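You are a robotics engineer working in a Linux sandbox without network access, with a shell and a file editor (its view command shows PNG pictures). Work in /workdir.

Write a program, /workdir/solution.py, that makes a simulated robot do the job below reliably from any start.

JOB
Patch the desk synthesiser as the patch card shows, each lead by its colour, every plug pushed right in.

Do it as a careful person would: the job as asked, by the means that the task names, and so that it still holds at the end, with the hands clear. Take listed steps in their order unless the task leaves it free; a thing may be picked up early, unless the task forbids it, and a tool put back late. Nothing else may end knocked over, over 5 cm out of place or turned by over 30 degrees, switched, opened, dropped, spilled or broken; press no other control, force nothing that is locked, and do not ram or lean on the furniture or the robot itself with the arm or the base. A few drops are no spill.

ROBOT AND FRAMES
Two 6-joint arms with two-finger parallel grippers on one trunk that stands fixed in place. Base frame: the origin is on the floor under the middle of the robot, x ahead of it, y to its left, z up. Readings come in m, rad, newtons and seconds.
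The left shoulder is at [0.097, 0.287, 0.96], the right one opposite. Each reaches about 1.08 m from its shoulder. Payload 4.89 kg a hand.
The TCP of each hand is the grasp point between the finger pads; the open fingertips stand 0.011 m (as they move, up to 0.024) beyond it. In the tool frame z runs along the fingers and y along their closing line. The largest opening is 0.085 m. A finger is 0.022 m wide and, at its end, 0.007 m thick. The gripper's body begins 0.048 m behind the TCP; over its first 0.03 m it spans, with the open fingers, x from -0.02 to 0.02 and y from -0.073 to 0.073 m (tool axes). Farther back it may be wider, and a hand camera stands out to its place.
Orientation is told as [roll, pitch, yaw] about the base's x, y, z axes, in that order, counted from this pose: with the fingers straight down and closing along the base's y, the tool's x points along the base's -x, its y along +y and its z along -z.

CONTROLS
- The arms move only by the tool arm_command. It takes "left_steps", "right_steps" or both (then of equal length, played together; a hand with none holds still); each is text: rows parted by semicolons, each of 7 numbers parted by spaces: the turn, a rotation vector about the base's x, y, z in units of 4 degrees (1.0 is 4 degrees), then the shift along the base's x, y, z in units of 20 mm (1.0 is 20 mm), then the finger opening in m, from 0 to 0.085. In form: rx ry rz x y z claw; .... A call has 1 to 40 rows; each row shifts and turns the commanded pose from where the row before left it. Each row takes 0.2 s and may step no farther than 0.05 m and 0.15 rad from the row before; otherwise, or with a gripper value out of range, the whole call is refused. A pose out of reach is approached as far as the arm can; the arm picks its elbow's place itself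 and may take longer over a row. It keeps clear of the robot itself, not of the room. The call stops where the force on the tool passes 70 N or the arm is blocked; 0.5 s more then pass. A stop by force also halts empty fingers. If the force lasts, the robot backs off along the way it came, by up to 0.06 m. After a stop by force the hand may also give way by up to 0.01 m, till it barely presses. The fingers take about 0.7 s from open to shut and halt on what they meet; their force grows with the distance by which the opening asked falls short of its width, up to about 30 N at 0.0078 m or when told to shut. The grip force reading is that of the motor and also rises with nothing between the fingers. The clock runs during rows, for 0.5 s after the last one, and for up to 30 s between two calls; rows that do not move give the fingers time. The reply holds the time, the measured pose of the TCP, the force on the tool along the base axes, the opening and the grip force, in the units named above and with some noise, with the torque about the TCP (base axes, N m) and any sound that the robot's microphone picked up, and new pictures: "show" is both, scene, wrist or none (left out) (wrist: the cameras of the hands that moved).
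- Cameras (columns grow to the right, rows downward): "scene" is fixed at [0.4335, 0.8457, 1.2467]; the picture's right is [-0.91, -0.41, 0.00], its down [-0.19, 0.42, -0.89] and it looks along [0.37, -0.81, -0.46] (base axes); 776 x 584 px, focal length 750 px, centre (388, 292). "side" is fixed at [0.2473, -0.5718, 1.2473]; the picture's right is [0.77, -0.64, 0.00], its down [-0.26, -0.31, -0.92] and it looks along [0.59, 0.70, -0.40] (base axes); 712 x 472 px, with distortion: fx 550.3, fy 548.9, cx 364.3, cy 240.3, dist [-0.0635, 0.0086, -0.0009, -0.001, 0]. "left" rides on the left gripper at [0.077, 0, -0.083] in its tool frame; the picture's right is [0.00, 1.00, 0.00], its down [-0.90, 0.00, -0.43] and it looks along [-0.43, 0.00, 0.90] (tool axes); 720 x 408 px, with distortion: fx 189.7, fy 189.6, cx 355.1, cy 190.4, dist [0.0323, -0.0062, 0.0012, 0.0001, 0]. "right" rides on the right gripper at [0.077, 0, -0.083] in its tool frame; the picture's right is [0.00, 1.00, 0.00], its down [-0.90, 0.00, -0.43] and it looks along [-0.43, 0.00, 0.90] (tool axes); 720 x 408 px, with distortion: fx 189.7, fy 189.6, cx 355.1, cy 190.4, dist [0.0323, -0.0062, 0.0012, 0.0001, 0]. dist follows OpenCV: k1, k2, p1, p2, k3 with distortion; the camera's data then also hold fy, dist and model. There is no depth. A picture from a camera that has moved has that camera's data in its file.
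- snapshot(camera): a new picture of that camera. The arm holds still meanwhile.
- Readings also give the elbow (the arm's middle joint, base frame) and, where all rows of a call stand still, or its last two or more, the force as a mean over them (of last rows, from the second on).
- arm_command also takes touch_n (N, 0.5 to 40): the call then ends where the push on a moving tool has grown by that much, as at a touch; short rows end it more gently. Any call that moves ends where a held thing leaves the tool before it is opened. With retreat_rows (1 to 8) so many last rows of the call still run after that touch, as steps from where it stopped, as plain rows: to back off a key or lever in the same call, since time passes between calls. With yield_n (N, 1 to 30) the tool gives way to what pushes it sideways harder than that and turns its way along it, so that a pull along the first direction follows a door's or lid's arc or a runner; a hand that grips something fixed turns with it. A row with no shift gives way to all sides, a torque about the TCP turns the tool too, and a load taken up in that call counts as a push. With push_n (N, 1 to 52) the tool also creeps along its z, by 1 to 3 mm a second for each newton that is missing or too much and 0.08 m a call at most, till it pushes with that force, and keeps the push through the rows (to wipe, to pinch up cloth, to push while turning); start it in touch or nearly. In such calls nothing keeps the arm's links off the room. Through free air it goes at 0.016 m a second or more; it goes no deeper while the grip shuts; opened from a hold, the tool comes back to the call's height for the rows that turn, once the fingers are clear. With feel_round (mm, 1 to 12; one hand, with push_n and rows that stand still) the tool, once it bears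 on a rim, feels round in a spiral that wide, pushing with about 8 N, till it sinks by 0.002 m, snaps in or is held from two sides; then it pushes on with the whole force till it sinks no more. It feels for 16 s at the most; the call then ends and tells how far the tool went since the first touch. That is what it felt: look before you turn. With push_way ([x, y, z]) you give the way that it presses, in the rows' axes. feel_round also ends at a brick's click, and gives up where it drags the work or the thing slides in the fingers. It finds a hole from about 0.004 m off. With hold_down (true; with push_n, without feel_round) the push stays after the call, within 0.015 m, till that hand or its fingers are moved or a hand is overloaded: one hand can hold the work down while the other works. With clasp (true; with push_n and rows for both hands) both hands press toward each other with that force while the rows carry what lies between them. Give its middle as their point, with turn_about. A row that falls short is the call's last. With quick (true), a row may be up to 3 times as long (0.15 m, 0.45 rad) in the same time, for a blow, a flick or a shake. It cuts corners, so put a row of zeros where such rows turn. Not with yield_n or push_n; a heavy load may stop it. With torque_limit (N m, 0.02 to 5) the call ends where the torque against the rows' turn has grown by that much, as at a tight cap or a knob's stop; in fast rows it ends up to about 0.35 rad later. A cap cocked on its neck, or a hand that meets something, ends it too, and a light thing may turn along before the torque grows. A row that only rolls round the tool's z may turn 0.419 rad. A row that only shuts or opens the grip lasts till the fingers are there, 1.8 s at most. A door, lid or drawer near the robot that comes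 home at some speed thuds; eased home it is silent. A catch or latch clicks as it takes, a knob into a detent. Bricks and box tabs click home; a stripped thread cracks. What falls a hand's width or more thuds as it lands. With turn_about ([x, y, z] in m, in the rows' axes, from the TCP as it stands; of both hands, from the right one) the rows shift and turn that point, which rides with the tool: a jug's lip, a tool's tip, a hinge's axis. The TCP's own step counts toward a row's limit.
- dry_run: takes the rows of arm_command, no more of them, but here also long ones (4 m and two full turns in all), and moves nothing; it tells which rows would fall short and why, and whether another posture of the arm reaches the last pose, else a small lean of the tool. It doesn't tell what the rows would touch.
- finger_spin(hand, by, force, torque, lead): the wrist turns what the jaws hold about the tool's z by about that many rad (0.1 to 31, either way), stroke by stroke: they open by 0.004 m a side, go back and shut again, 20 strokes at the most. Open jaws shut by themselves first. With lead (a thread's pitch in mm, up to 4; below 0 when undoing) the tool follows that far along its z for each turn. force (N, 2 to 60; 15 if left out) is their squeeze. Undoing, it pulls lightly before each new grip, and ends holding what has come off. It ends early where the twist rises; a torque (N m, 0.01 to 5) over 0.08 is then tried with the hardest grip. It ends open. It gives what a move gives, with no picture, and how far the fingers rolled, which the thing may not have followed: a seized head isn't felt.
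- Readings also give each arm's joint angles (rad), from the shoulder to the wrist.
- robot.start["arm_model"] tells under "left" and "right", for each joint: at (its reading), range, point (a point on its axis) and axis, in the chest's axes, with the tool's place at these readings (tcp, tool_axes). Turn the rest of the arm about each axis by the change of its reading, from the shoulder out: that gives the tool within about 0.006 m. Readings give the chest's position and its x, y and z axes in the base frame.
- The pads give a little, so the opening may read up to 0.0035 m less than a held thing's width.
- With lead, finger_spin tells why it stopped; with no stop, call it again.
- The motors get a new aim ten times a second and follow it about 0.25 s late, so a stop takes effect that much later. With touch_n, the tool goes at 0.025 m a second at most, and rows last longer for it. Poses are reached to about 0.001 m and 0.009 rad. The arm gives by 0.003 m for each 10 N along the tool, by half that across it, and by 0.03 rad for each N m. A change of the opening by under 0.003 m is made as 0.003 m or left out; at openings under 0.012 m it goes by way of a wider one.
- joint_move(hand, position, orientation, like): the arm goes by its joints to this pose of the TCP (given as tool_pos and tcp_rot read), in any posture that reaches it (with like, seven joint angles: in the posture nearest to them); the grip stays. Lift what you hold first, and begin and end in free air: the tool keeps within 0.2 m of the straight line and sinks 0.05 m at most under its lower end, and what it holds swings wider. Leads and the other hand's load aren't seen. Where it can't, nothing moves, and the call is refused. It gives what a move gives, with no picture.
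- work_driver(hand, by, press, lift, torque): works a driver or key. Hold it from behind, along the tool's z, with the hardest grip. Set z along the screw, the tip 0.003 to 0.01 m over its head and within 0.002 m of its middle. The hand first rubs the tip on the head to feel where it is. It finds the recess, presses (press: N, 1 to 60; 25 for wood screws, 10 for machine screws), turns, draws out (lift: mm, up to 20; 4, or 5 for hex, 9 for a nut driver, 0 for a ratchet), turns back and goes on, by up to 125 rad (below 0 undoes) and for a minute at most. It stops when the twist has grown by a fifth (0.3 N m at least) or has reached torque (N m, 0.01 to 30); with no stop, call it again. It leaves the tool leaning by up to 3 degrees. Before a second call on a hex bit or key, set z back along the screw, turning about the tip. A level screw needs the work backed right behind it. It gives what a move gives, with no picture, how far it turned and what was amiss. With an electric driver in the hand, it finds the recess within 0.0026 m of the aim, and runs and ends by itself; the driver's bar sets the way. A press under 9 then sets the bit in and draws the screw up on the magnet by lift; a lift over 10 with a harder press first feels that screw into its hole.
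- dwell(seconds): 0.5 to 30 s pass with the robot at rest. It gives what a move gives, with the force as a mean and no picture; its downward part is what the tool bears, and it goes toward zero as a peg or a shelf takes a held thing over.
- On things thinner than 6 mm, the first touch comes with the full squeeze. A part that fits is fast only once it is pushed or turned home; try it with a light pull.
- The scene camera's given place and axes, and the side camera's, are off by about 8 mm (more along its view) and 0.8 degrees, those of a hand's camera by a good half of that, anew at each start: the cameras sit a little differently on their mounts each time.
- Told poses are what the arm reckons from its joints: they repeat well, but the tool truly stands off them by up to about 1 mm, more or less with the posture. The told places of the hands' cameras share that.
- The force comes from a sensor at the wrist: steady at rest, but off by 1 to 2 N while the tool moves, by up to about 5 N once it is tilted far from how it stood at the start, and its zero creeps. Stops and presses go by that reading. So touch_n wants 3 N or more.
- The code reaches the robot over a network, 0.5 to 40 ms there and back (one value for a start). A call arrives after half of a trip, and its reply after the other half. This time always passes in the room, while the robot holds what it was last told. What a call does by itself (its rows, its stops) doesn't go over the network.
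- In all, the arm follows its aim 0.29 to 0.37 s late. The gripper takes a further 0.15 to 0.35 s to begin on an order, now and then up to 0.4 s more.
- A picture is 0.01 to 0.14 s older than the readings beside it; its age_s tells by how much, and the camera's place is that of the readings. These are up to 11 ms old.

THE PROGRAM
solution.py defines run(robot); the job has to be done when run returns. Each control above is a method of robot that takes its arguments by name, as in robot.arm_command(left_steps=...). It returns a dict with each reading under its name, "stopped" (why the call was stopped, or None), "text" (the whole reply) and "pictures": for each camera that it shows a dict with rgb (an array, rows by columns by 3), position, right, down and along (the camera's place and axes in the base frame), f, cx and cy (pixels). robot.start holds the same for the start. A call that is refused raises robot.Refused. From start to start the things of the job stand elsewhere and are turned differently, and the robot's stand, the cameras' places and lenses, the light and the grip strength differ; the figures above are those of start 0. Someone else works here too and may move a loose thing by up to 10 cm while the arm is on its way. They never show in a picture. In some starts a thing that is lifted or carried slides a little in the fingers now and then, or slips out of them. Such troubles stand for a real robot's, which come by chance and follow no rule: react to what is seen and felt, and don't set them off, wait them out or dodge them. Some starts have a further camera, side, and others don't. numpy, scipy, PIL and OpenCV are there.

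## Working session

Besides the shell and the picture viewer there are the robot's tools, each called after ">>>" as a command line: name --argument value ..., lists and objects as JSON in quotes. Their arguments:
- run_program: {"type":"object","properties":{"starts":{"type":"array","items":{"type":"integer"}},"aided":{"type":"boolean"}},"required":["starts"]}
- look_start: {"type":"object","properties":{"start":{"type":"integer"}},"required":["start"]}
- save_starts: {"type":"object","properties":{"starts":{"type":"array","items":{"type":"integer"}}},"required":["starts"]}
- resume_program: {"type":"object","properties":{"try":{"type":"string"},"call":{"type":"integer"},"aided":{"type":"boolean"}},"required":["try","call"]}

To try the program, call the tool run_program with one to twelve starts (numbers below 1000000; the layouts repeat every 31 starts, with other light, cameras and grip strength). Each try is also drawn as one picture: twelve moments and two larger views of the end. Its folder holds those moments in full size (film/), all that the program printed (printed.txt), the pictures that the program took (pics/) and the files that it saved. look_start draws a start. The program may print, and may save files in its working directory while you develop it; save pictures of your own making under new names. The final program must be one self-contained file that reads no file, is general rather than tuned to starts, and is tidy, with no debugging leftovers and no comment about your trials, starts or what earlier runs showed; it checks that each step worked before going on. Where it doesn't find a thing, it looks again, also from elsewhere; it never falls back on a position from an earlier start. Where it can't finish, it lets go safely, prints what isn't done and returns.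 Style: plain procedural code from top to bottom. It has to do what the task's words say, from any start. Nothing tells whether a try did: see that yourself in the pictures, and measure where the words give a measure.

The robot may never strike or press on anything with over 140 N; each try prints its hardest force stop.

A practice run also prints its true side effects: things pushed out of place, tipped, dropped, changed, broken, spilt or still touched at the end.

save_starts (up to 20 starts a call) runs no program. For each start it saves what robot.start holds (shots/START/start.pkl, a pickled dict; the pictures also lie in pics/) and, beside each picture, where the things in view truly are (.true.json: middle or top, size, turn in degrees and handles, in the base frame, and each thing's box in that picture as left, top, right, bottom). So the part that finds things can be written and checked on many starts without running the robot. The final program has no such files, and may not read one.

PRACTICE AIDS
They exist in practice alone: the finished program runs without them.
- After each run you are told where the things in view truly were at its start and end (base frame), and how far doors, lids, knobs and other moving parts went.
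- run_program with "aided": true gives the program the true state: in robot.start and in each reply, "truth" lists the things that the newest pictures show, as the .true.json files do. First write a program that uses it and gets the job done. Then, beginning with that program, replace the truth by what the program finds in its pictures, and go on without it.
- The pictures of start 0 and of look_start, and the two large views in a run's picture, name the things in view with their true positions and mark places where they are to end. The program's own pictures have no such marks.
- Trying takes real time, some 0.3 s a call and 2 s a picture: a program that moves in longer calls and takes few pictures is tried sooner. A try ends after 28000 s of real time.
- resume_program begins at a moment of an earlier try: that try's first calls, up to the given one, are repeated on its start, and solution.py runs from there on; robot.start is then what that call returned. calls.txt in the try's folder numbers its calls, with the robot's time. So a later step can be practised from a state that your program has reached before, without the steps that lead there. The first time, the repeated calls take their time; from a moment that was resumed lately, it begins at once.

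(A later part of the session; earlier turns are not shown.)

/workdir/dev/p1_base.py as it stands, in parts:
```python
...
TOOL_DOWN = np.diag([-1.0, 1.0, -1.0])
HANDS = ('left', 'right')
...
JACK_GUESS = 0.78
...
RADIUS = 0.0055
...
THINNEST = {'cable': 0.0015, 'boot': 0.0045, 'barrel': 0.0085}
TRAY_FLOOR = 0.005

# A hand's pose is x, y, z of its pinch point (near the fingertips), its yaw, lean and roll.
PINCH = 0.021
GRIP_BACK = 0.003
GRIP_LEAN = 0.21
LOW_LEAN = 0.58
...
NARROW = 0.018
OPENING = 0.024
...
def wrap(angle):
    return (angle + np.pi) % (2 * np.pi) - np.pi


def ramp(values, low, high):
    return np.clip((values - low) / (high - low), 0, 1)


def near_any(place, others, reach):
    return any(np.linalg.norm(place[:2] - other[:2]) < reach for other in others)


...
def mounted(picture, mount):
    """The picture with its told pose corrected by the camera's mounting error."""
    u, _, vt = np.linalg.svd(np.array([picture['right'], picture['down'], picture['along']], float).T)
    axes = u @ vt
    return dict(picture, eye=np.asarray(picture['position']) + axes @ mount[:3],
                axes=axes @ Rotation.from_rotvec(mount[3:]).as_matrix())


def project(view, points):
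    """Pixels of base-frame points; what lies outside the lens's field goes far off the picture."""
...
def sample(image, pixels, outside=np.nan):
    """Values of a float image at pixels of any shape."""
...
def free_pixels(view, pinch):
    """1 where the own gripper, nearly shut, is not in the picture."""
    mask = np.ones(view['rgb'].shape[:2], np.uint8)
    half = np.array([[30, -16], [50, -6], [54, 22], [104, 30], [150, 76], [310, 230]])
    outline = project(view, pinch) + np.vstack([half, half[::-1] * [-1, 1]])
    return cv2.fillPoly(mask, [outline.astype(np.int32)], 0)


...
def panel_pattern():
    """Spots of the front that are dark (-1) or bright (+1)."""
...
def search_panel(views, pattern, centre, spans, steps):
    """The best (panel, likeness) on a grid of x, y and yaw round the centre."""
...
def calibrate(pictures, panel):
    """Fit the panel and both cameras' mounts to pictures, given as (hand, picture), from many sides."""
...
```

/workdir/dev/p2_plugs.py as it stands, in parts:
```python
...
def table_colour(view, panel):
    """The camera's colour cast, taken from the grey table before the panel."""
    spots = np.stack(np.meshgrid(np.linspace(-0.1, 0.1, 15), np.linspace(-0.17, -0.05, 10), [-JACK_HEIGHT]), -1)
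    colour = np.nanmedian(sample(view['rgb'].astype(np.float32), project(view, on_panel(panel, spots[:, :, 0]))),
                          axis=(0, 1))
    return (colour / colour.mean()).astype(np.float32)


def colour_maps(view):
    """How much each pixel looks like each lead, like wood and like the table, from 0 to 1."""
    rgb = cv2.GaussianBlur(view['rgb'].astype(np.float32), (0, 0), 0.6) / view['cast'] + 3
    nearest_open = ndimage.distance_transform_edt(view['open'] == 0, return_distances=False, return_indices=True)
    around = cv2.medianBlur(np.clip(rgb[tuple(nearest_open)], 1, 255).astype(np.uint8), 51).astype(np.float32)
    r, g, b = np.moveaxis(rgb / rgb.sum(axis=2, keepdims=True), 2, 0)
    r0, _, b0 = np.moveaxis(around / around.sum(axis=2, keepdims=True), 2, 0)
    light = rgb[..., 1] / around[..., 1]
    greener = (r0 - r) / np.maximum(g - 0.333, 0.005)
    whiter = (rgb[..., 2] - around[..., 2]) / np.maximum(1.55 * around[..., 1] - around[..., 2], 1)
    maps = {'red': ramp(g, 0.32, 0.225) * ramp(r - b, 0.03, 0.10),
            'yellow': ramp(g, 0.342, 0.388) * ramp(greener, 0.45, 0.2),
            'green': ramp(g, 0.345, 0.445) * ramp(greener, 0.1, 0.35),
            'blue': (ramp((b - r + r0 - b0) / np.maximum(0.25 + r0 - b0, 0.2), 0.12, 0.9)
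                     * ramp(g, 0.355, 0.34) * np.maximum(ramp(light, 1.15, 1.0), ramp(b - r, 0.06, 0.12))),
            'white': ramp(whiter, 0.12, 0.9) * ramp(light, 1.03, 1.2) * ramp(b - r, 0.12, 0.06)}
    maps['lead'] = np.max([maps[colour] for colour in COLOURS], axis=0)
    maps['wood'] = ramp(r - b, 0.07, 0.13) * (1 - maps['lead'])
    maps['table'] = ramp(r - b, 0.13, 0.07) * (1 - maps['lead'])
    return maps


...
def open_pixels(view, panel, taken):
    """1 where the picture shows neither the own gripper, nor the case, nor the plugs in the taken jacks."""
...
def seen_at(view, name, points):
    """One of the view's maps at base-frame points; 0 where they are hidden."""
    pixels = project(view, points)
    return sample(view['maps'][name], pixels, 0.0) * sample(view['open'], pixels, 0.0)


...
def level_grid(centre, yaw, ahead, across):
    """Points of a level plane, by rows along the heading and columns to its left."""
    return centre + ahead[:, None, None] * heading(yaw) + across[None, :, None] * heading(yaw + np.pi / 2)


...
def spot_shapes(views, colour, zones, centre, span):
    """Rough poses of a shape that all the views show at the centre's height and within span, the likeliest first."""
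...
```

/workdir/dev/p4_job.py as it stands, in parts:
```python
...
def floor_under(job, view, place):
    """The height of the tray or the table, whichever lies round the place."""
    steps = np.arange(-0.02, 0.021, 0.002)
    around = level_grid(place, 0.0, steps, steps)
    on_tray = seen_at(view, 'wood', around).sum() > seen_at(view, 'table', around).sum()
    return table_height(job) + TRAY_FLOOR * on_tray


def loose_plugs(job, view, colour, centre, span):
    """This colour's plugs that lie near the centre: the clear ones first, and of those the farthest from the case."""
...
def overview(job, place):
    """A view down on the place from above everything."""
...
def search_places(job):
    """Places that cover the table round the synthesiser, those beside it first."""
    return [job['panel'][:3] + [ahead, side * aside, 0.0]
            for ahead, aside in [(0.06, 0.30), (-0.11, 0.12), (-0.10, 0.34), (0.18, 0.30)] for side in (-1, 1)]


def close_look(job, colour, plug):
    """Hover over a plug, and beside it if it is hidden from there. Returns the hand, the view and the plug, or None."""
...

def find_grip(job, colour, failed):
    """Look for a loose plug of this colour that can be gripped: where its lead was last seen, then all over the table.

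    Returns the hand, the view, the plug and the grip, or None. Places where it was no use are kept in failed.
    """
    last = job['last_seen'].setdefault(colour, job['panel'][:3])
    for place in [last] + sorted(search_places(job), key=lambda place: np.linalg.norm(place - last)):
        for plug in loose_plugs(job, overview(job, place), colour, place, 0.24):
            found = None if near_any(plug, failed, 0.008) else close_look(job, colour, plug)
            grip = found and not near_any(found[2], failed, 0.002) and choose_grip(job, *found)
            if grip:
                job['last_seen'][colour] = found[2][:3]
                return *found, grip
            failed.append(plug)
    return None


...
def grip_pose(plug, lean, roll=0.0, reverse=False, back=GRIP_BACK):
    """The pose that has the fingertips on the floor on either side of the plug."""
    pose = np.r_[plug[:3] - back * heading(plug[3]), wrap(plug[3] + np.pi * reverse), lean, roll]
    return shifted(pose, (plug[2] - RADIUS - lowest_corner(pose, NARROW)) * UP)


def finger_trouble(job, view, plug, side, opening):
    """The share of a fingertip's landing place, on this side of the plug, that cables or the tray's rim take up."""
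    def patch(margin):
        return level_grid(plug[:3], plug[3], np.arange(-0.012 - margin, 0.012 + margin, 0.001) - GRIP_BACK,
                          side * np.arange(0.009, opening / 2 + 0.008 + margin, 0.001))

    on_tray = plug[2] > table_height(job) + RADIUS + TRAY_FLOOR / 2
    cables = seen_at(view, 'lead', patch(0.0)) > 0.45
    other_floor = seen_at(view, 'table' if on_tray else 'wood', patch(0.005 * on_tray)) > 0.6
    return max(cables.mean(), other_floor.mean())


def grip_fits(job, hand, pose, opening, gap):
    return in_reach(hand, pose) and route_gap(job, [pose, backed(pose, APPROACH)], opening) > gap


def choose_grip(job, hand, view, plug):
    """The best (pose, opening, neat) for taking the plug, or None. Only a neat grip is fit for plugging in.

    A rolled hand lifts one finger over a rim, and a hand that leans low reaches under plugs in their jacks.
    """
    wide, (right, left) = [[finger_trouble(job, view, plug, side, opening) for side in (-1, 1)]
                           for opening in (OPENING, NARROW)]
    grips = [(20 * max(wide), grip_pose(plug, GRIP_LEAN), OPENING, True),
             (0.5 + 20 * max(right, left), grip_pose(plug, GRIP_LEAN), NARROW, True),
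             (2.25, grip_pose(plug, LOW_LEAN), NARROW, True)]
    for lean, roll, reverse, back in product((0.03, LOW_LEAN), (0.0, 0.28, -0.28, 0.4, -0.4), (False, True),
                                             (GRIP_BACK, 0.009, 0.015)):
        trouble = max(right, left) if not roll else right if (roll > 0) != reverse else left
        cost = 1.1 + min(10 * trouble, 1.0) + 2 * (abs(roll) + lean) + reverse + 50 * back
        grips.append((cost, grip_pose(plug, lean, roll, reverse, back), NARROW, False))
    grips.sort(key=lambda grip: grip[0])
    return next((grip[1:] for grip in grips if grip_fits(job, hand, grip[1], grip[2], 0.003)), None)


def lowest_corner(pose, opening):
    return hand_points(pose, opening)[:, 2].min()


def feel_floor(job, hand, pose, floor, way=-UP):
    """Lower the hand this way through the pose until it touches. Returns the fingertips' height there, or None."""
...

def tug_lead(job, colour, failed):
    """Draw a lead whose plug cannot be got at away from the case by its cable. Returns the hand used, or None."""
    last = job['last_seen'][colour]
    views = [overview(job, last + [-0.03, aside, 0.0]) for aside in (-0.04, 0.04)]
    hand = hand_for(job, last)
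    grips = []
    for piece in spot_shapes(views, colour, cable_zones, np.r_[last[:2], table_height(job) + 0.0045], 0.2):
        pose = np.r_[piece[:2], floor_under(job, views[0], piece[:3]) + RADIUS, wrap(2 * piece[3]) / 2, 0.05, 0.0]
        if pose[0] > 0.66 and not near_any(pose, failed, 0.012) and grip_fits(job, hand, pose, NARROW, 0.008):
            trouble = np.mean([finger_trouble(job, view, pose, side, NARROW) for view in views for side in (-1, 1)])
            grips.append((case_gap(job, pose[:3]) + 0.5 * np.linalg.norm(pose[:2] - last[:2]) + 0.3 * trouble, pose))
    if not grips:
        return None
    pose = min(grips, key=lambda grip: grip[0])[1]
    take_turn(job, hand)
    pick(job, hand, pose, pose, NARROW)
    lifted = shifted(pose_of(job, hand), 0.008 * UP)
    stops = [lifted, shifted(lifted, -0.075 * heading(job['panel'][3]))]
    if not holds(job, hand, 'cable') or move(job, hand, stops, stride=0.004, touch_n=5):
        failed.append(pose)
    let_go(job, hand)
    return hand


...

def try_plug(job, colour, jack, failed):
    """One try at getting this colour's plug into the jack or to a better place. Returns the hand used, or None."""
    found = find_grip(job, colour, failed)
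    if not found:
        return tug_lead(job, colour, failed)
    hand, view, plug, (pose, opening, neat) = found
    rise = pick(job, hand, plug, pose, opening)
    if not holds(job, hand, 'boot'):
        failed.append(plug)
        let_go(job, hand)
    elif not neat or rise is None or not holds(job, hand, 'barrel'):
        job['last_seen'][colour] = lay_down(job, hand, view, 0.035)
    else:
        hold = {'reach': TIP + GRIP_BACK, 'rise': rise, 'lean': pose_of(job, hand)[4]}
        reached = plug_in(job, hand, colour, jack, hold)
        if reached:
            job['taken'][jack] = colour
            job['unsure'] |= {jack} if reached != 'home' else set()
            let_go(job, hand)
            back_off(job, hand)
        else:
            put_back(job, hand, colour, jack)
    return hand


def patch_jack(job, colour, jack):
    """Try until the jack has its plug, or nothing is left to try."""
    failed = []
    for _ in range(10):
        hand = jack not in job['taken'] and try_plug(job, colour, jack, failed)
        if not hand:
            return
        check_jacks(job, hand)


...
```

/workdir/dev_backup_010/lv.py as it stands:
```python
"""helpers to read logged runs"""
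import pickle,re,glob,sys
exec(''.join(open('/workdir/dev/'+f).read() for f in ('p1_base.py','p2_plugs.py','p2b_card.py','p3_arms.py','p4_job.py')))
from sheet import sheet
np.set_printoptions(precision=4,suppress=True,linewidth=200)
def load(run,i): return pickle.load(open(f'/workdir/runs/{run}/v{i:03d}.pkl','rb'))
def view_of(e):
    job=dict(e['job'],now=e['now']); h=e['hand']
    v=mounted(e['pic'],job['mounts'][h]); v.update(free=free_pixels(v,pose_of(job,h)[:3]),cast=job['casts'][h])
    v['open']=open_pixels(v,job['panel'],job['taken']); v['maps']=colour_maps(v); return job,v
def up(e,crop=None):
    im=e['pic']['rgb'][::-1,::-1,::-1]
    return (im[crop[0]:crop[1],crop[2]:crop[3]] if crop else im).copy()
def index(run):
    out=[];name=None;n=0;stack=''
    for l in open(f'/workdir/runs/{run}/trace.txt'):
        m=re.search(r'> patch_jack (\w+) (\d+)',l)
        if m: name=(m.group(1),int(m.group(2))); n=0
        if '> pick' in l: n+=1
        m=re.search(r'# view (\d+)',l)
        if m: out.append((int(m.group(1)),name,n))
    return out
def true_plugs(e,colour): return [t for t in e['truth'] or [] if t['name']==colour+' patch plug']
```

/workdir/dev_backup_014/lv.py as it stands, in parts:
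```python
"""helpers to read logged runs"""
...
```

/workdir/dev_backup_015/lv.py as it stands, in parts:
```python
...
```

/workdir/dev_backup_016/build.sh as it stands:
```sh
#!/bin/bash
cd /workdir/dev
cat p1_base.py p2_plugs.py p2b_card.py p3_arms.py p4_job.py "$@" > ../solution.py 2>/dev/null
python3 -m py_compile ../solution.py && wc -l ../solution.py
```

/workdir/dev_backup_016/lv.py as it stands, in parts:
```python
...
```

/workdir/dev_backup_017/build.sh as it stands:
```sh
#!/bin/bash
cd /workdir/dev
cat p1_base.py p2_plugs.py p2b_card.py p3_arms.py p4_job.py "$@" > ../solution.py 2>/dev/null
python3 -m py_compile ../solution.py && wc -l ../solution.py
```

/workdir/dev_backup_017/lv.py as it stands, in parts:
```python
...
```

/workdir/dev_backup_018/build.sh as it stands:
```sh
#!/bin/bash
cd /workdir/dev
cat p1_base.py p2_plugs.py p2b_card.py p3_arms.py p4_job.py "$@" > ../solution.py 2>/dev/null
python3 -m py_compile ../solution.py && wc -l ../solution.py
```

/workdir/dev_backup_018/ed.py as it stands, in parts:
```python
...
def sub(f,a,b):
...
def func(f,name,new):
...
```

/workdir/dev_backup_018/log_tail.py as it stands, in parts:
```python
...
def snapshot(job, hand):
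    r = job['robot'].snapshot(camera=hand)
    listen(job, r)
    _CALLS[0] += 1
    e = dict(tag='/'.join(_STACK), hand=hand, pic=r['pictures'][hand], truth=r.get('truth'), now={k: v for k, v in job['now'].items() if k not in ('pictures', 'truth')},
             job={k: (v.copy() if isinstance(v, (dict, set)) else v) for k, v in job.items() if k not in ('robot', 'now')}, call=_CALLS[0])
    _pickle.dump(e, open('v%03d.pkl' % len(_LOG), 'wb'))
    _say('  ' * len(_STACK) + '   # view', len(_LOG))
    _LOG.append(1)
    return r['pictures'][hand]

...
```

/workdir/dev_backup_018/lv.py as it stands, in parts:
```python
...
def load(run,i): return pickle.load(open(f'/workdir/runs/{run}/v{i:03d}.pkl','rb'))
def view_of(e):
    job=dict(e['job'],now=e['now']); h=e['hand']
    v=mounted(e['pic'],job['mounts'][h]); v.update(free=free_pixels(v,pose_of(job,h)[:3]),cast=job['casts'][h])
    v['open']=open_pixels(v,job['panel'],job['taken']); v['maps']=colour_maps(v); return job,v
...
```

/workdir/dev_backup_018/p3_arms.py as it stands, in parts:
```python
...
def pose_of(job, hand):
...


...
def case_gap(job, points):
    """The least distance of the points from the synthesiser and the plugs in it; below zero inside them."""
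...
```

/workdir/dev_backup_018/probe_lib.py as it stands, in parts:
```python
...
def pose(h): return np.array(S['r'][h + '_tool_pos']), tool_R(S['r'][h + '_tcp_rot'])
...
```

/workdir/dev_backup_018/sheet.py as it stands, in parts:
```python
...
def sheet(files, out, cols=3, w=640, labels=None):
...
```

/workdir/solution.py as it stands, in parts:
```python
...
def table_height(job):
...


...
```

View /workdir/view/a.png

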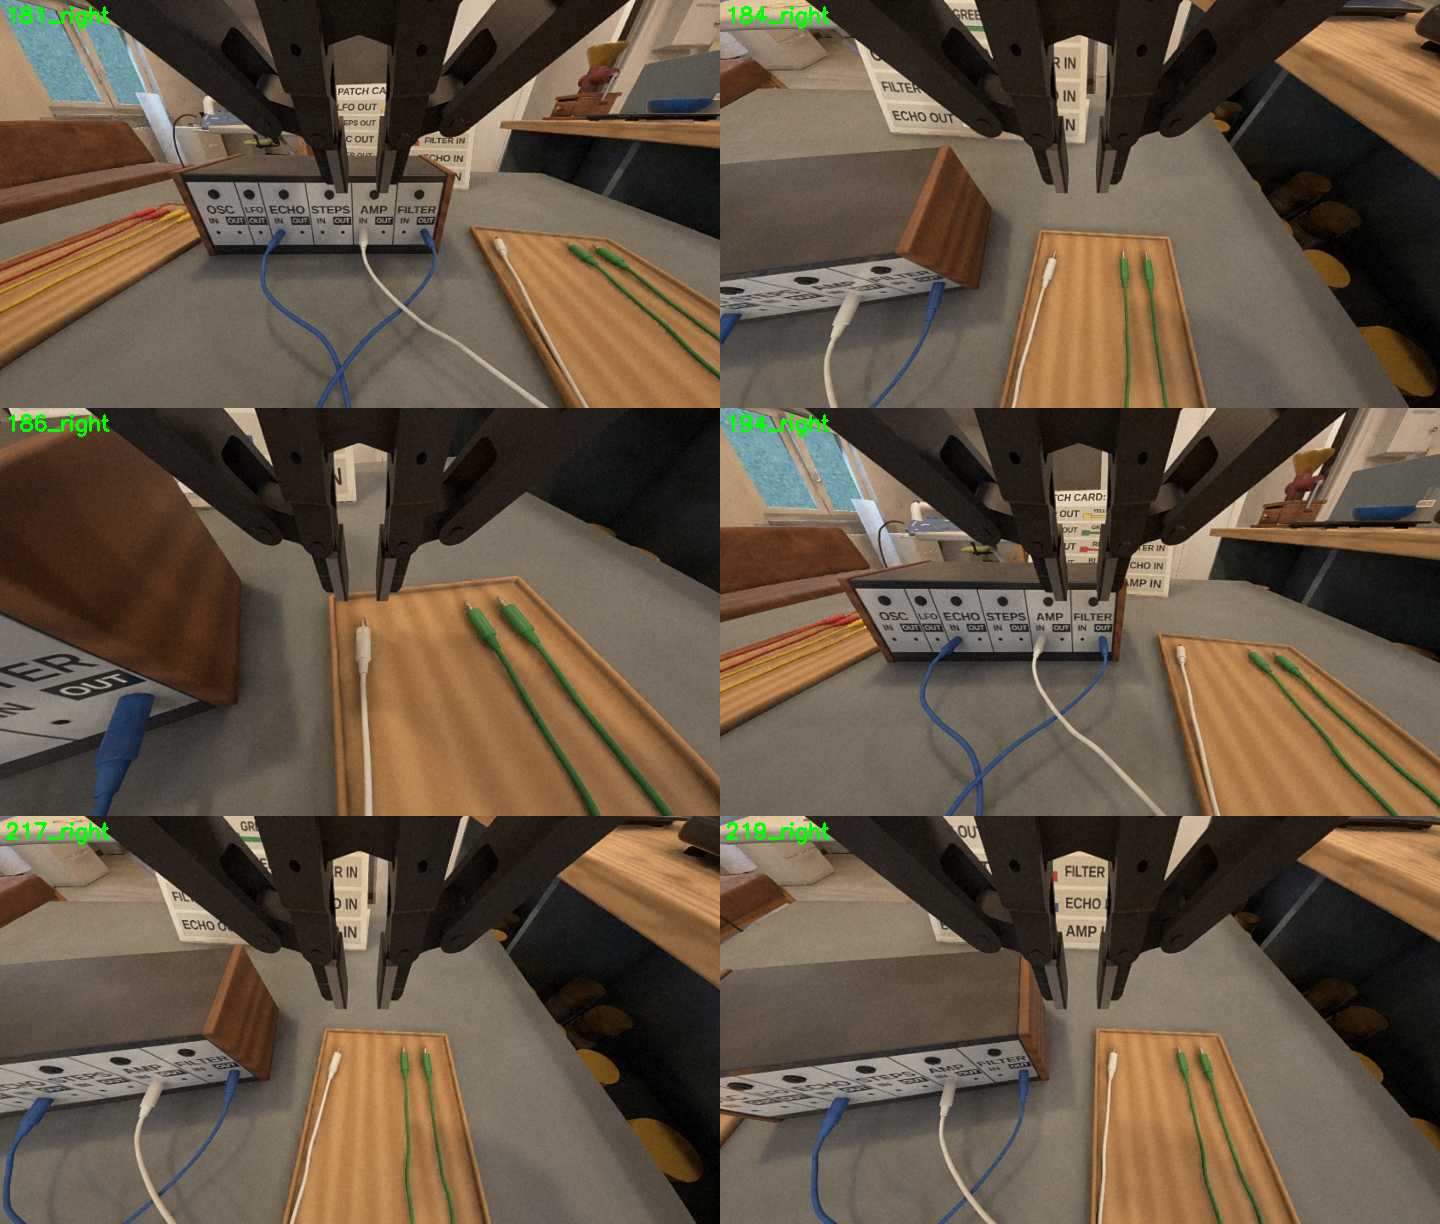

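```bash
cd /workdir/dev; cat > off.py <<'E'
"""rebuild a job from the pictures of an unlogged run"""
exec(open('/workdir/dev/lv.py').read())
import json,os
def pics(run):
    fs=sorted([f for f in glob.glob(f'/workdir/runs/{run}/pics/*.png') if not os.path.basename(f).startswith('000')],key=lambda f:int(os.path.basename(f).split('_')[0]))
    return fs
def pic(f):
    p=json.load(open(f[:-4]+'.json')); p['rgb']=cv2.imread(f)[:,:,::-1].copy(); return ('left' if 'left' in os.path.basename(f) else 'right'),p
CAM=np.array([[0,1,0],[-0.9015,0,-0.4327],[-0.4327,0,0.9015]]).T
def now_of(h,p):
    u,_,vt=np.linalg.svd(np.array([p['right'],p['down'],p['along']]).T); A=u@vt
    u,_,vt=np.linalg.svd(CAM); T=A@(u@vt).T
    tcp=np.array(p['position'])-T@[0.077,0,-0.083]
    return {h+'_tool_pos':tcp,h+'_tcp_rot':Rotation.from_matrix(T@TOOL_DOWN).as_euler('xyz')}
def job_of(run):
    fs=pics(run); ps=[pic(f) for f in fs[:10]]
    views=[mounted(p,np.zeros(6)) for h,p in ps[:2]]
    job={'taken':{}}
    job['panel'],_=search_panel(views,panel_pattern(),np.array([0.84,0,JACK_GUESS,0]),(0.18,0.22,0.8),(0.008,0.006,0.05))
    job['casts']={h:table_colour(v,job['panel']) for h,v in zip(HANDS,views)}
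    for h,p in ps[2:]: p['free']=free_pixels(mounted(p,np.zeros(6)),pose_of({'now':now_of(h,p)},h)[:3])
    job['panel'],job['mounts'],good=calibrate(ps[2:],job['panel'])
    return job
def view_at(job,f):
    h,p=pic(f); job['now']=now_of(h,p)
    v=mounted(p,job['mounts'][h]); v.update(free=free_pixels(v,pose_of(job,h)[:3]),cast=job['casts'][h])
    v['open']=open_pixels(v,job['panel'],job['taken']); v['maps']=colour_maps(v); return h,v
E
python3 - <<'E'
exec(open('off.py').read())
run='018_start204'; job=job_of(run); print(job['panel'])
job['taken']={3:'blue',10:'blue',7:'white'}
h,v=view_at(job,f'/workdir/runs/{run}/pics/186_right.png')
pl=loose_plugs(job,v,'white',np.array([0.895,-0.23,0.75]),0.06); print(pl)
plug=pl[0]
print([[round(finger_trouble(job,v,plug,s,o),3) for s in (-1,1)] for o in (OPENING,NARROW)])
print(choose_grip(job,h,v,plug))
a=np.arange(0.04,-0.04,-0.0002)
g=level_grid(plug[:3],plug[3],a,a)
im=sample(v['rgb'].astype(np.float32),project(v,g),0.)[:,:,::-1].astype(np.uint8).copy()
t=(seen_at(v,'table',g)*255).astype(np.uint8)
for d in (0.009,0.017,0.022): 
    x=int((0.04-d)/0.0002); cv2.line(im,(x,140),(x,280),(0,0,255),1)
sheet([im,cv2.cvtColor(t,cv2.COLOR_GRAY2BGR)],'/workdir/view/a.png',cols=2,w=600)
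for f in pics(run):
    n=int(os.path.basename(f).split('_')[0])
    if 184<=n<720 and 'right' in f:
        h,p=pic(f); ps=pose_of({'now':now_of(h,p)},h)
        if ps[2]<0.89 and ps[1]<-0.17:
            h,v=view_at(job,f); pl=loose_plugs(job,v,'white',np.array([0.895,-0.23,0.75]),0.06)
            if pl: print(n,ps,pl[0],choose_grip(job,h,v,pl[0]))
E
```

```text
[0.8457 0.0208 0.7806 0.1509]
[array([ 0.893 , -0.2255,  0.7511, -0.1898,  0.    ])]
[[np.float64(0.0), np.float64(0.007)], [np.float64(0.0), np.float64(0.0)]]
(array([ 0.8901, -0.2249,  0.7508, -0.1898,  0.21  ,  0.    ]), 0.024, True)
186 [ 0.9061 -0.2301  0.7953 -0.2031  0.206   0.0008] [ 0.893  -0.2255  0.7511 -0.1898  0.    ] (array([ 0.8901, -0.2249,  0.7508, -0.1898,  0.21  ,  0.    ]), 0.024, True)
490 [ 0.8957 -0.3138  0.7956 -0.7023  0.2041 -0.0015] [ 0.8939 -0.2245  0.7511 -0.2246  0.    ] (array([ 0.891 , -0.2239,  0.7508, -0.2246,  0.21  ,  0.    ]), 0.018, True)
628 [ 0.9065 -0.2288  0.7945 -0.2208  0.2062 -0.0039] [ 0.893  -0.2249  0.7511 -0.2253  0.    ] (array([ 0.8901, -0.2243,  0.7508, -0.2253,  0.21  ,  0.    ]), 0.024, True)
```

View /workdir/view/a.png

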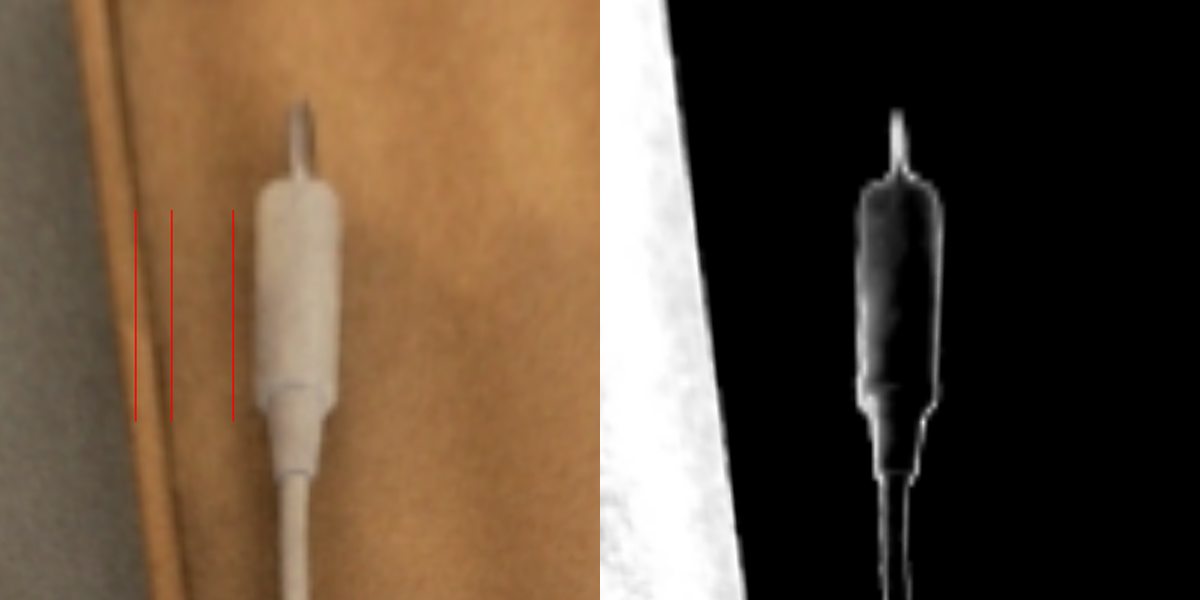

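```bash
cd /workdir/dev; cat k19.py; ls ../runs | tr '\n' ' '; cat > k20.py <<'E'
exec(open("lv.py").read())
from multiprocessing import Pool
def one(run):
    out=[];last=None;cur=None;fault=False
    for l in open(f'/workdir/runs/{run}/trace.txt'):
        m=re.search(r'# view (\d+)',l)
        if m: last=int(m.group(1))
        if '> tug_lead' in l: tug=True
        if '> pick' in l:
            a=[np.array([float(x) for x in s.split()]) for s in re.findall(r'\[(.*?)\]',l)]
            cur=(last,a[0],a[1],float(re.search(r'\] (\S+) call',l).group(1)))
        if '< feel_floor' in l and cur:
            felt=l.split()[-1]; i,plug,pose,op=cur; cur=None
            if len(plug)!=5 or plug[2]<0.7485 or abs(pose[5])>0.01: continue
            e=load(run,i); job,v=view_of(e)
            d=[]
            for side in (-1,1):
                ac=np.arange(0.009,0.04,0.0005)
                t=(seen_at(v,'table',level_grid(plug[:3],plug[3],np.arange(-0.012,0.0121,0.001)-GRIP_BACK,side*ac))>0.6).mean(axis=0)>0.05
                d.append(ac[t][0] if t.any() else 0.04)
            if min(d)<0.034: out.append((round(min(d)*1000,1),op,round(pose[4],2),None if felt=='None' else round((float(felt)-plug[2]+RADIUS)*1000,1),run,i))
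    return out
runs=[os.path.basename(r) for r in glob.glob('/workdir/runs/01[3-7]*')]
with Pool(6) as p: res=sum(p.map(one,runs),[])
for r in sorted(res,key=lambda r:(r[1],r[0])): print(*r)
E
sed -i '1i import os' k20.py; python3 k20.py 2>&1 | tail -80
```

```text
exec(open("lv.py").read())
import os
def nums(s): return np.array([float(x) for x in s.split()])
n=0
for run in [r for r in sorted(os.listdir('../runs')) if r[:3] in sys.argv[1:]]:
    last=None; L=open(f'/workdir/runs/{run}/trace.txt').read().splitlines()
    for k,l in enumerate(L):
        m=re.search(r'# view (\d+)',l)
        if m: last=int(m.group(1))
        m=re.search(r'> choose_grip (\w+) <d> \[(.*?)\]',l)
        if m and 'None' not in L[k+1]:
            job,v=view_of(load(run,last)); g=choose_grip(job,m.group(1),v,nums(m.group(2)))
            old=nums(re.search(r'\[(.*?)\]',L[k+1]).group(1)); op=float(re.search(r'\], (\S+),',L[k+1]).group(1)); n+=1
            if not g or np.abs(g[0]-old)[[0,1,3,4,5]].max()>0.001 or abs(op-g[1])>1e-4: print(run,last,old[3:],op,g and (g[0][3:],g[1:],(g[0]-old)[:3]))
print(n)
003_start0 004_start0 005_start0 006_start0 007_start0 008_start0 008_start24 009_start0 010_start0 011_start32 011_start36 011_start39 011_start43 011_start47 011_start54 012_start47 012_start54 013_start65 013_start75 013_start79 013_start85 013_start90 013_start91 014_start63 014_start70 014_start77 014_start83 015_start100 015_start102 015_start103 015_start104 015_start95 015_start97 015_start98 015_start99 016_start31020 016_start31022 016_start31024 016_start31025 016_start3112 016_start3114 016_start3118 016_start3119 016_start620001 016_start620026 016_start620027 016_start620030 017_start31020 017_start31022 017_start3114 017_start3119 017_start620026 017_start620030 017_start63 017_start70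 017_start77 017_start83 018_start200 018_start201 018_start202 018_start203 018_start204 018_start205 018_start206 018_start207 018_start208 018_start209 018_start210 018_start211 16.0 0.024 0.21 2.8 014_start83 28
24.0 0.024 0.21 4.9 016_start3118 35
24.5 0.024 0.21 -0.5 016_start3112 29
24.5 0.024 0.21 0.6 017_start31020 14
24.5 0.024 0.21 0.1 013_start85 14
24.5 0.024 0.21 -0.4 013_start79 14
24.5 0.024 0.21 -0.5 015_start99 14
24.5 0.024 0.21 -0.1 015_start95 29
24.5 0.024 0.21 -0.6 014_start70 14
24.5 0.024 0.21 0.3 015_start104 14
24.5 0.024 0.21 0.5 016_start620026 14
24.5 0.024 0.21 -0.2 013_start75 14
24.5 0.024 0.21 -0.5 013_start90 14
24.5 0.024 0.21 -0.2 017_start83 14
24.5 0.024 0.21 -0.7 013_start65 14
24.5 0.024 0.21 -0.1 017_start3119 14
24.5 0.024 0.21 -0.3 017_start31022 14
24.5 0.024 0.21 -0.9 017_start70 14
24.5 0.024 0.21 -0.1 016_start3114 14
24.5 0.024 0.21 -0.1 013_start91 28
24.5 0.024 0.21 0.5 017_start620026 14
24.5 0.024 0.21 0.2 016_start31022 14
24.5 0.024 0.21 -0.4 016_start3118 14
24.5 0.024 0.21 -0.3 014_start83 26
24.5 0.024 0.21 -0.0 015_start103 29
24.5 0.024 0.21 0.6 016_start31025 14
24.5 0.024 0.21 -0.5 017_start77 14
24.5 0.024 0.21 0.4 016_start31024 16
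24.5 0.024 0.21 0.5 015_start97 29
24.5 0.024 0.21 -0.8 017_start3114 14
24.5 0.024 0.21 -0.5 015_start102 29
24.5 0.024 0.21 0.3 016_start3119 14
25.0 0.024 0.21 -0.2 014_start63 14
25.0 0.024 0.21 -0.0 017_start620030 35
25.0 0.024 0.21 -0.2 016_start620027 14
25.0 0.024 0.21 -0.6 016_start620001 14
25.0 0.024 0.21 -0.3 016_start620030 129
25.0 0.024 0.21 0.2 015_start100 14
25.0 0.024 0.21 0.1 014_start77 14
25.0 0.024 0.21 0.9 016_start31020 14
25.0 0.024 0.21 -0.4 017_start63 14
25.0 0.024 0.21 -0.1 015_start98 14
25.5 0.024 0.21 0.4 014_start63 53
25.5 0.024 0.21 -0.7 015_start99 31
25.5 0.024 0.21 0.6 017_start620030 14
25.5 0.024 0.21 -0.5 015_start95 14
25.5 0.024 0.21 -0.3 013_start75 28
25.5 0.024 0.21 -0.3 017_start83 29
25.5 0.024 0.21 -0.1 013_start65 34
25.5 0.024 0.21 0.3 017_start31022 29
25.5 0.024 0.21 -0.6 013_start91 14
25.5 0.024 0.21 0.2 016_start31022 29
25.5 0.024 0.21 -0.5 014_start83 14
25.5 0.024 0.21 -0.4 016_start31024 31
25.5 0.024 0.21 0.3 017_start63 57
26.0 0.024 0.21 -0.8 016_start3112 14
26.0 0.024 0.21 -0.2 013_start79 28
26.0 0.024 0.21 -0.7 016_start620001 29
26.0 0.024 0.21 0.2 016_start620030 14
26.0 0.024 0.21 0.5 017_start620026 32
26.0 0.024 0.21 -0.1 017_start3114 35
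26.0 0.024 0.21 -0.2 015_start102 14
26.5 0.024 0.21 -0.5 016_start31024 40
27.0 0.024 0.21 0.4 016_start3114 35
27.5 0.024 0.21 -0.3 013_start75 34
27.5 0.024 0.21 -0.5 013_start90 34
28.0 0.024 0.21 0.5 016_start620026 35
28.0 0.024 0.21 -0.3 014_start83 20
28.5 0.024 0.21 -1.0 015_start99 37
29.0 0.024 0.21 -0.9 017_start70 35
29.0 0.024 0.21 0.4 017_start620026 38
29.5 0.024 0.21 0.3 014_start63 59
29.5 0.024 0.21 -0.5 015_start100 35
30.5 0.024 0.21 0.0 014_start77 93
31.0 0.024 0.21 0.2 017_start63 63
32.5 0.024 0.21 -0.1 013_start85 38
33.0 0.024 0.21 -0.7 015_start104 35
33.0 0.024 0.21 -0.7 016_start620001 35
33.0 0.024 0.21 0.1 014_start77 42
33.0 0.024 0.21 0.1 017_start77 35
```

```bash
cd /workdir/dev; cat > k21.py <<'E'
import os
exec(open("lv.py").read())
from multiprocessing import Pool
def one(run):
    out=[];last=None;cur=None;fault=False
    for l in open(f'/workdir/runs/{run}/trace.txt'):
        m=re.search(r'# view (\d+)',l)
        if m: last=int(m.group(1))
        if '> pick' in l:
            a=[np.array([float(x) for x in s.split()]) for s in re.findall(r'\[(.*?)\]',l)]
            cur=(last,a[0],a[1],float(re.search(r'\] (\S+) call',l).group(1)))
        if '< feel_floor' in l and cur:
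            felt=l.split()[-1]; i,plug,pose,op=cur; cur=None
            if len(plug)!=5 or plug[2]<0.7485: continue
            e=load(run,i); job,v=view_of(e)
            v['maps']['table']=ndimage.grey_opening(v['maps']['table'],(7,7))
            d=[]
            for side in (-1,1):
                ac=np.arange(0.009,0.04,0.0005)
                t=(seen_at(v,'table',level_grid(plug[:3],plug[3],np.arange(-0.012,0.0121,0.001)-GRIP_BACK,side*ac))>0.6).mean(axis=0)>0.05
                d.append(ac[t][0] if t.any() else 0.04)
            if min(d)<0.034: out.append((round(min(d)*1000,1),op,round(pose[4],2),abs(round(pose[5],2)),None if felt=='None' else round((float(felt)-plug[2]+RADIUS)*1000,1),run[2:3]+'_'+run[9:],i))
    return out
runs=[os.path.basename(r) for r in glob.glob('/workdir/runs/01[3-7]*')]
with Pool(6) as p: res=sum(p.map(one,runs),[])
import itertools
for k,g in itertools.groupby(sorted(res,key=lambda r:(r[1],r[3],r[0])),key=lambda r:(r[1],r[3])):
    print('opening,roll',k); print('  '+'; '.join('%s l%s f%s%s'%(r[0],r[2],r[4],' '+r[5]+':'+str(r[6]) if r[4] is None or abs(r[4])>1.5 else '') for r in g))
E
python3 k21.py 2>&1 | tail -80
```

```text
opening,roll (0.018, np.float64(0.0))
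  13.5 l0.58 f6.4 7_31022:95; 19.0 l0.21 f6.8 6_31024:73; 20.5 l0.21 f5.7 6_3112:35; 21.0 l0.21 f0.1; 22.0 l0.21 f0.0
opening,roll (0.018, np.float64(0.28))
  9.0 l0.03 f-0.7; 9.0 l0.03 f5.1 7_31022:92; 10.5 l0.03 f-0.6; 10.5 l0.03 f-0.1; 10.5 l0.03 f-0.1; 10.5 l0.03 f0.2; 11.0 l0.03 f-0.4; 11.5 l0.03 f0.3; 11.5 l0.03 f-0.6; 11.5 l0.03 f0.1; 11.5 l0.03 f0.3; 11.5 l0.03 f-1.4; 12.0 l0.03 f0.1; 12.5 l0.03 f-0.4; 12.5 l0.03 f-0.8; 13.0 l0.03 f-0.0; 13.0 l0.03 f-0.6; 13.0 l0.03 f-0.1; 13.5 l0.03 f-0.4; 13.5 l0.03 f-0.5; 14.0 l0.03 f-0.2; 14.0 l0.03 f-0.7; 14.5 l0.03 f-0.6; 14.5 l0.03 f0.2; 15.0 l0.03 f-0.9; 16.0 l0.03 f-0.4; 16.5 l0.03 f-0.5; 17.0 l0.03 f-0.9; 17.0 l0.03 f-0.8; 17.0 l0.03 f-0.3; 17.0 l0.03 f-0.4; 17.0 l0.03 f-0.4; 17.0 l0.03 f1.0; 17.0 l0.03 f-1.2; 17.0 l0.03 f-0.3; 17.0 l0.03 f0.1; 17.0 l0.03 f-0.1; 17.5 l0.03 f-0.3; 17.5 l0.03 f-0.6; 17.5 l0.03 f-0.3; 17.5 l0.03 f-0.7; 17.5 l0.03 f-0.2; 17.5 l0.03 f-0.5; 18.0 l0.03 f-0.9; 18.0 l0.03 f-0.8; 18.0 l0.03 f-0.5; 18.0 l0.03 f-0.7; 18.0 l0.03 f-0.6; 18.0 l0.03 f-1.1; 18.0 l0.03 f-0.4; 18.0 l0.03 f-1.0; 18.0 l0.03 f-1.0; 18.0 l0.03 f-0.4; 18.0 l0.03 f-0.5; 18.0 l0.03 f-0.7; 18.0 l0.03 f-0.4; 18.0 l0.03 f-0.7; 18.0 l0.03 f-0.2; 18.0 l0.03 f-0.1; 18.0 l0.03 f-0.4; 18.0 l0.03 f-0.4; 18.0 l0.03 f0.3; 18.0 l0.03 f-0.6; 18.0 l0.03 f-0.2; 18.0 l0.03 f-1.2; 18.0 l0.03 f-0.7; 18.5 l0.03 f0.3; 18.5 l0.03 f-0.0; 18.5 l0.03 f-0.8; 18.5 l0.03 f0.2; 18.5 l0.03 f-0.5; 18.5 l0.03 f-0.9; 18.5 l0.03 f0.4; 18.5 l0.03 f-0.4; 19.0 l0.03 f-1.5; 20.0 l0.03 f-0.3; 20.0 l0.03 f-0.4; 20.5 l0.03 f-0.4; 23.5 l0.03 f-0.3; 26.0 l0.03 f-1.1; 27.5 l0.03 f-0.6; 28.0 l0.03 f-1.0; 28.0 l0.03 f-0.7; 28.5 l0.03 f-1.0; 29.0 l0.03 f-1.1; 31.5 l0.03 f-0.6
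opening,roll (0.018, np.float64(0.4))
  11.0 l0.03 f-0.6; 11.0 l0.03 f0.2; 11.0 l0.03 f-0.9; 11.0 l0.03 f-0.2; 11.5 l0.03 f-0.9; 12.0 l0.03 f-1.0; 16.0 l0.03 f3.2 7_31022:74; 16.0 l0.03 f3.0 7_31022:77; 16.5 l0.03 f-0.5
opening,roll (0.024, np.float64(0.0))
  24.0 l0.21 f4.9 6_3118:35; 25.5 l0.21 f-0.1; 26.0 l0.21 f0.5; 26.0 l0.21 f-0.1; 26.5 l0.21 f-0.5; 27.0 l0.21 f0.4; 27.5 l0.21 f-0.3; 27.5 l0.21 f-0.5; 28.0 l0.21 f0.5; 28.0 l0.21 f-0.3; 28.5 l0.21 f-1.0; 29.0 l0.21 f-0.9; 29.0 l0.21 f0.4; 29.5 l0.21 f-0.5; 30.0 l0.21 f0.3; 30.5 l0.21 f0.0; 31.0 l0.21 f0.2; 32.5 l0.21 f-0.1; 33.0 l0.21 f-0.7; 33.0 l0.21 f-0.7; 33.0 l0.21 f0.1; 33.0 l0.21 f0.1
```

```bash
cd /workdir/dev; python3 - <<'E'
exec(open('ed.py').read())
sub('p2_plugs.py',"""    maps['wood'] = ramp(r - b, 0.07, 0.13) * (1 - maps['lead'])
    maps['table'] = ramp(r - b, 0.13, 0.07) * (1 - maps['lead'])
""","""    for floor, share in (('wood', ramp(r - b, 0.07, 0.13)), ('table', ramp(r - b, 0.13, 0.07))):
        maps[floor] = cv2.morphologyEx(share * (1 - maps['lead']), cv2.MORPH_OPEN, np.ones((7, 7), np.uint8))
""")
func('p4_job.py','finger_trouble','''
def finger_trouble(job, view, plug, side, opening):
    """The share of a fingertip's landing place on this side of the plug that cables take up; 1 if a rim touches it."""
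    def patch(margin):
        return level_grid(plug[:3], plug[3], np.arange(-0.012 - margin, 0.012 + margin, 0.001) - GRIP_BACK,
                          side * np.arange(0.009, opening / 2 + 0.0085 + margin, 0.001))

    on_tray = plug[2] > table_height(job) + RADIUS + TRAY_FLOOR / 2
    other_floor = seen_at(view, 'table' if on_tray else 'wood', patch(TRAY_RIM * on_tray)) > 0.6
    return 1.0 if other_floor.sum() > 2 else (seen_at(view, 'lead', patch(0.0)) > 0.45).mean()
''')
sub('p1_base.py',"TRAY_FLOOR = 0.005\n","TRAY_FLOOR = 0.005\nTRAY_RIM = 0.005\n")
func('p4_job.py','choose_grip','''
def choose_grip(job, hand, view, plug):
    """The best (pose, opening, neat) for taking the plug that is unlike those that missed it, or None.

    Only a neat grip is fit for plugging in. A rolled hand lifts one finger over a rim, and a hand that leans low
    reaches under plugs in their jacks.
    """
    wide, (right, left) = [[finger_trouble(job, view, plug, side, opening) for side in (-1, 1)]
                           for opening in (OPENING, NARROW)]
    grips = [(20 * max(wide), grip_pose(plug, GRIP_LEAN), OPENING, True),
             (0.5 + 20 * max(right, left), grip_pose(plug, GRIP_LEAN), NARROW, True),
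             (2.25 + max(right, left) ** 2, grip_pose(plug, LOW_LEAN), NARROW, True)]
    for lean, roll, reverse, back in product((0.03, LOW_LEAN), (0.0, 0.28, -0.28, 0.4, -0.4), (False, True),
                                             (GRIP_BACK, 0.009, 0.015)):
        trouble = max(right, left) if not roll else right if (roll > 0) != reverse else left
        cost = 1.1 + min(10 * trouble, 1.0) + trouble ** 2 + 2 * (abs(roll) + lean) + reverse + 50 * back
        grips.append((cost, grip_pose(plug, lean, roll, reverse, back), NARROW, False))
    misses = [grip for place, *grip in job['missed'] if near_any(plug, [place], 0.005)]
    for _, pose, opening, neat in sorted(grips, key=lambda grip: grip[0]) if len(misses) < 4 else []:
        tried = any(width == opening and np.allclose(other[3:], pose[3:], atol=0.25) for other, width in misses)
        if not tried and grip_fits(job, hand, pose, opening, 0.003):
            return pose, opening, neat
    return None
''')
func('p4_job.py','find_grip','''
def find_grip(job, colour):
    """Look for a loose plug of this colour that can be gripped: where its lead was last seen, then all over the table.

    Returns the hand, the view, the plug and the grip, or None.
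    """
    last = job['last_seen'].setdefault(colour, job['panel'][:3])
    for place in [last] + sorted(search_places(job), key=lambda place: np.linalg.norm(place - last)):
        for plug in loose_plugs(job, overview(job, place), colour, place, 0.24):
            found = None if near_any(plug, job['given_up'], 0.008) else close_look(job, colour, plug)
            grip = found and choose_grip(job, *found)
            if grip:
                job['last_seen'][colour] = found[2][:3]
                return *found, grip
            job['given_up'].append(plug)
    return None
''')
sub('p4_job.py',"def tug_lead(job, colour, failed):","def tug_lead(job, colour):")
sub('p4_job.py',"""        if pose[0] > 0.66 and not near_any(pose, failed, 0.012) and grip_fits(job, hand, pose, NARROW, 0.008):
""","""        if pose[0] > 0.66 and not near_any(pose, job['given_up'], 0.012) and grip_fits(job, hand, pose, NARROW, 0.008):
""")
sub('p4_job.py',"        failed.append(pose)\n","        job['given_up'].append(pose)\n")
sub('p4_job.py',"def try_plug(job, colour, jack, failed):","def try_plug(job, colour, jack):")
sub('p4_job.py',"find_grip(job, colour, failed)\n    if not found:\n        return tug_lead(job, colour, failed)","find_grip(job, colour)\n    if not found:\n        return tug_lead(job, colour)")
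sub('p4_job.py',"        failed.append(plug)\n        let_go","        job['missed'].append((plug, pose, opening))\n        let_go")
sub('p4_job.py',"    failed = []\n    for _ in range(10):\n        hand = jack not in job['taken'] and try_plug(job, colour, jack, failed)","    job.update(missed=[], given_up=[])\n    for _ in range(10):\n        hand = jack not in job['taken'] and try_plug(job, colour, jack)")
sub('lv.py',"job=dict(e['job'],now=e['now']);","job=dict(dict(missed=[],given_up=[]),**e['job'],now=e['now']);")
sub('off.py',"job={'taken':{}}","job={'taken':{},'missed':[],'given_up':[]}")
sub('log_tail.py',"isinstance(v, (dict, set))","isinstance(v, (dict, set, list))")
E
grep -n "failed" p4_job.py; ./build.sh; awk 'length>120 {print FILENAME": "FNR": "length}' ../solution.py
(python3 k19.py 015 > /tmp/k19_015.txt &  python3 k19.py 016 > /tmp/k19_016.txt & python3 k19.py 017 > /tmp/k19_017.txt; wait); cat /tmp/k19_015.txt; wc -l /tmp/k19_01[67].txt
```

```text
517:    """After a try that failed, draw the plug from the jack and lay it down."""
1357 ../solution.py
101
   9 /tmp/k19_016.txt
   6 /tmp/k19_017.txt
  15 total
```

```bash
cd /workdir/dev; cat /tmp/k19_016.txt /tmp/k19_017.txt | cut -c1-200; python3 - <<'E'
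exec(open('off.py').read())
run='018_start204'; job=job_of(run)
job['taken']={3:'blue',10:'blue',7:'white'}
h,v=view_at(job,f'/workdir/runs/{run}/pics/186_right.png')
plug=loose_plugs(job,v,'white',np.array([0.895,-0.23,0.75]),0.06)[0]
print([[round(finger_trouble(job,v,plug,s,o),3) for s in (-1,1)] for o in (OPENING,NARROW)])
while True:
    g=choose_grip(job,h,v,plug); print(g)
    if not g: break
    job['missed'].append((plug,g[0],g[1]))
# tug choice
views=[view_at(job,f'/workdir/runs/{run}/pics/{n}_right.png')[1] for n in (217,219)]
last=plug[:3]; grips=[]
for piece in spot_shapes(views,'white',cable_zones,np.r_[last[:2],table_height(job)+0.0045],0.2):
    pose = np.r_[piece[:2], floor_under(job, views[0], piece[:3]) + RADIUS, wrap(2 * piece[3]) / 2, 0.05, 0.0]
    if pose[0]>0.66 and grip_fits(job,h,pose,NARROW,0.008):
        trouble = np.mean([finger_trouble(job, view, pose, side, NARROW) for view in views for side in (-1, 1)])
        grips.append((case_gap(job, pose[:3]) + 0.5 * np.linalg.norm(pose[:2] - last[:2]) + 0.3 * trouble,trouble,pose))
for g in sorted(grips,key=lambda g:g[0]): print(np.round(g[:2],3),g[2])
E
```

```text
016_start31020 63 [0.7272 0.03   0.    ] 0.018 (array([0.7272, 0.58  , 0.    ]), (0.018, True), array([-0.   ,  0.   ,  0.003]))
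016_start31020 78 [0.4985 0.03   0.    ] 0.018 (array([0.4985, 0.58  , 0.    ]), (0.018, True), array([-0.    ,  0.0001,  0.003 ]))
016_start31020 133 [0.3272 0.03   0.    ] 0.018 (array([0.3272, 0.58  , 0.    ]), (0.018, True), array([-0.   ,  0.   ,  0.003]))
016_start31020 138 [0.2747 0.03   0.    ] 0.018 (array([0.2747, 0.58  , 0.    ]), (0.018, True), array([ 0.   , -0.   ,  0.003]))
016_start31022 345 [0.3607 0.03   0.    ] 0.018 (array([0.3607, 0.58  , 0.    ]), (0.018, True), array([-0.   ,  0.   ,  0.003]))
016_start31024 73 [-0.1934  0.21    0.    ] 0.018 (array([-0.1934,  0.03  ,  0.4   ]), (0.018, False), array([-0.0117,  0.0023,  0.0038]))
016_start3112 35 [0.4345 0.21   0.    ] 0.018 (array([ 0.4345,  0.03  , -0.28  ]), (0.018, False), array([0.0001, 0.    , 0.0021]))
016_start3118 35 [-0.2101  0.21    0.    ] 0.024 (array([-0.2101,  0.21  ,  0.    ]), (0.018, True), array([ 0.0001,  0.    , -0.0003]))
180
017_start31020 113 [1.166 0.58  0.   ] 0.018 (array([ 1.166,  0.03 , -0.28 ]), (0.018, False), array([ 0.   ,  0.   , -0.001]))
017_start31022 95 [-0.1301  0.58    0.    ] 0.018 (array([-0.1301,  0.03  ,  0.28  ]), (0.018, False), array([-0.0001, -0.    , -0.0009]))
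017_start620026 32 [0.4516 0.21   0.    ] 0.024 (array([0.4516, 0.21  , 0.    ]), (0.018, True), array([ 0., -0.,  0.]))
017_start63 105 [-0.1372  0.21    0.    ] 0.018 (array([-0.1372,  0.03  , -0.28  ]), (0.018, False), array([0.    , 0.    , 0.0024]))
017_start63 143 [-0.2758  0.58    0.    ] 0.018 (array([-0.2758,  0.58  ,  0.28  ]), (0.018, False), array([-0.0058,  0.0016,  0.0041]))
194
[[np.float64(0.0), 1.0], [np.float64(0.0), np.float64(0.0)]]
(array([ 0.8901, -0.2249,  0.7508, -0.1898,  0.21  ,  0.    ]), 0.018, True)
(array([ 0.8901, -0.2249,  0.7532, -0.1898,  0.03  ,  0.28  ]), 0.018, False)
(array([ 0.8901, -0.2249,  0.7541, -0.1898,  0.58  ,  0.    ]), 0.018, True)
(array([ 0.8901, -0.2249,  0.7582, -0.1898,  0.58  ,  0.28  ]), 0.018, False)
None
[0.09 0.  ] [ 0.894  -0.2245  0.7511 -0.1745  0.05    0.    ]
[0.248 0.5  ] [ 0.858  -0.217   0.7511 -0.1745  0.05    0.    ]
[0.253 0.5  ] [ 0.8475 -0.2155  0.7511 -0.1745  0.05    0.    ]
[0.26 0.5 ] [ 0.837  -0.214   0.7511 -0.1745  0.05    0.    ]
[0.269 0.5  ] [ 0.8265 -0.2125  0.7511 -0.1745  0.05    0.    ]
[0.281 0.5  ] [ 0.81   -0.2095  0.7511 -0.1745  0.05    0.    ]
[0.312 0.5  ] [ 0.7725 -0.205   0.7511  0.      0.05    0.    ]
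[0.326 0.5  ] [ 0.759  -0.2035  0.7511 -0.1745  0.05    0.    ]
[0.343 0.5  ] [ 0.744  -0.2005  0.7511 -0.1745  0.05    0.    ]
```

```bash
cd /workdir/dev; ./build.sh log_tail.py; rm -rf ../dev_backup_019; cp -r ../dev ../dev_backup_019
```

```text
1424 ../solution.py
```

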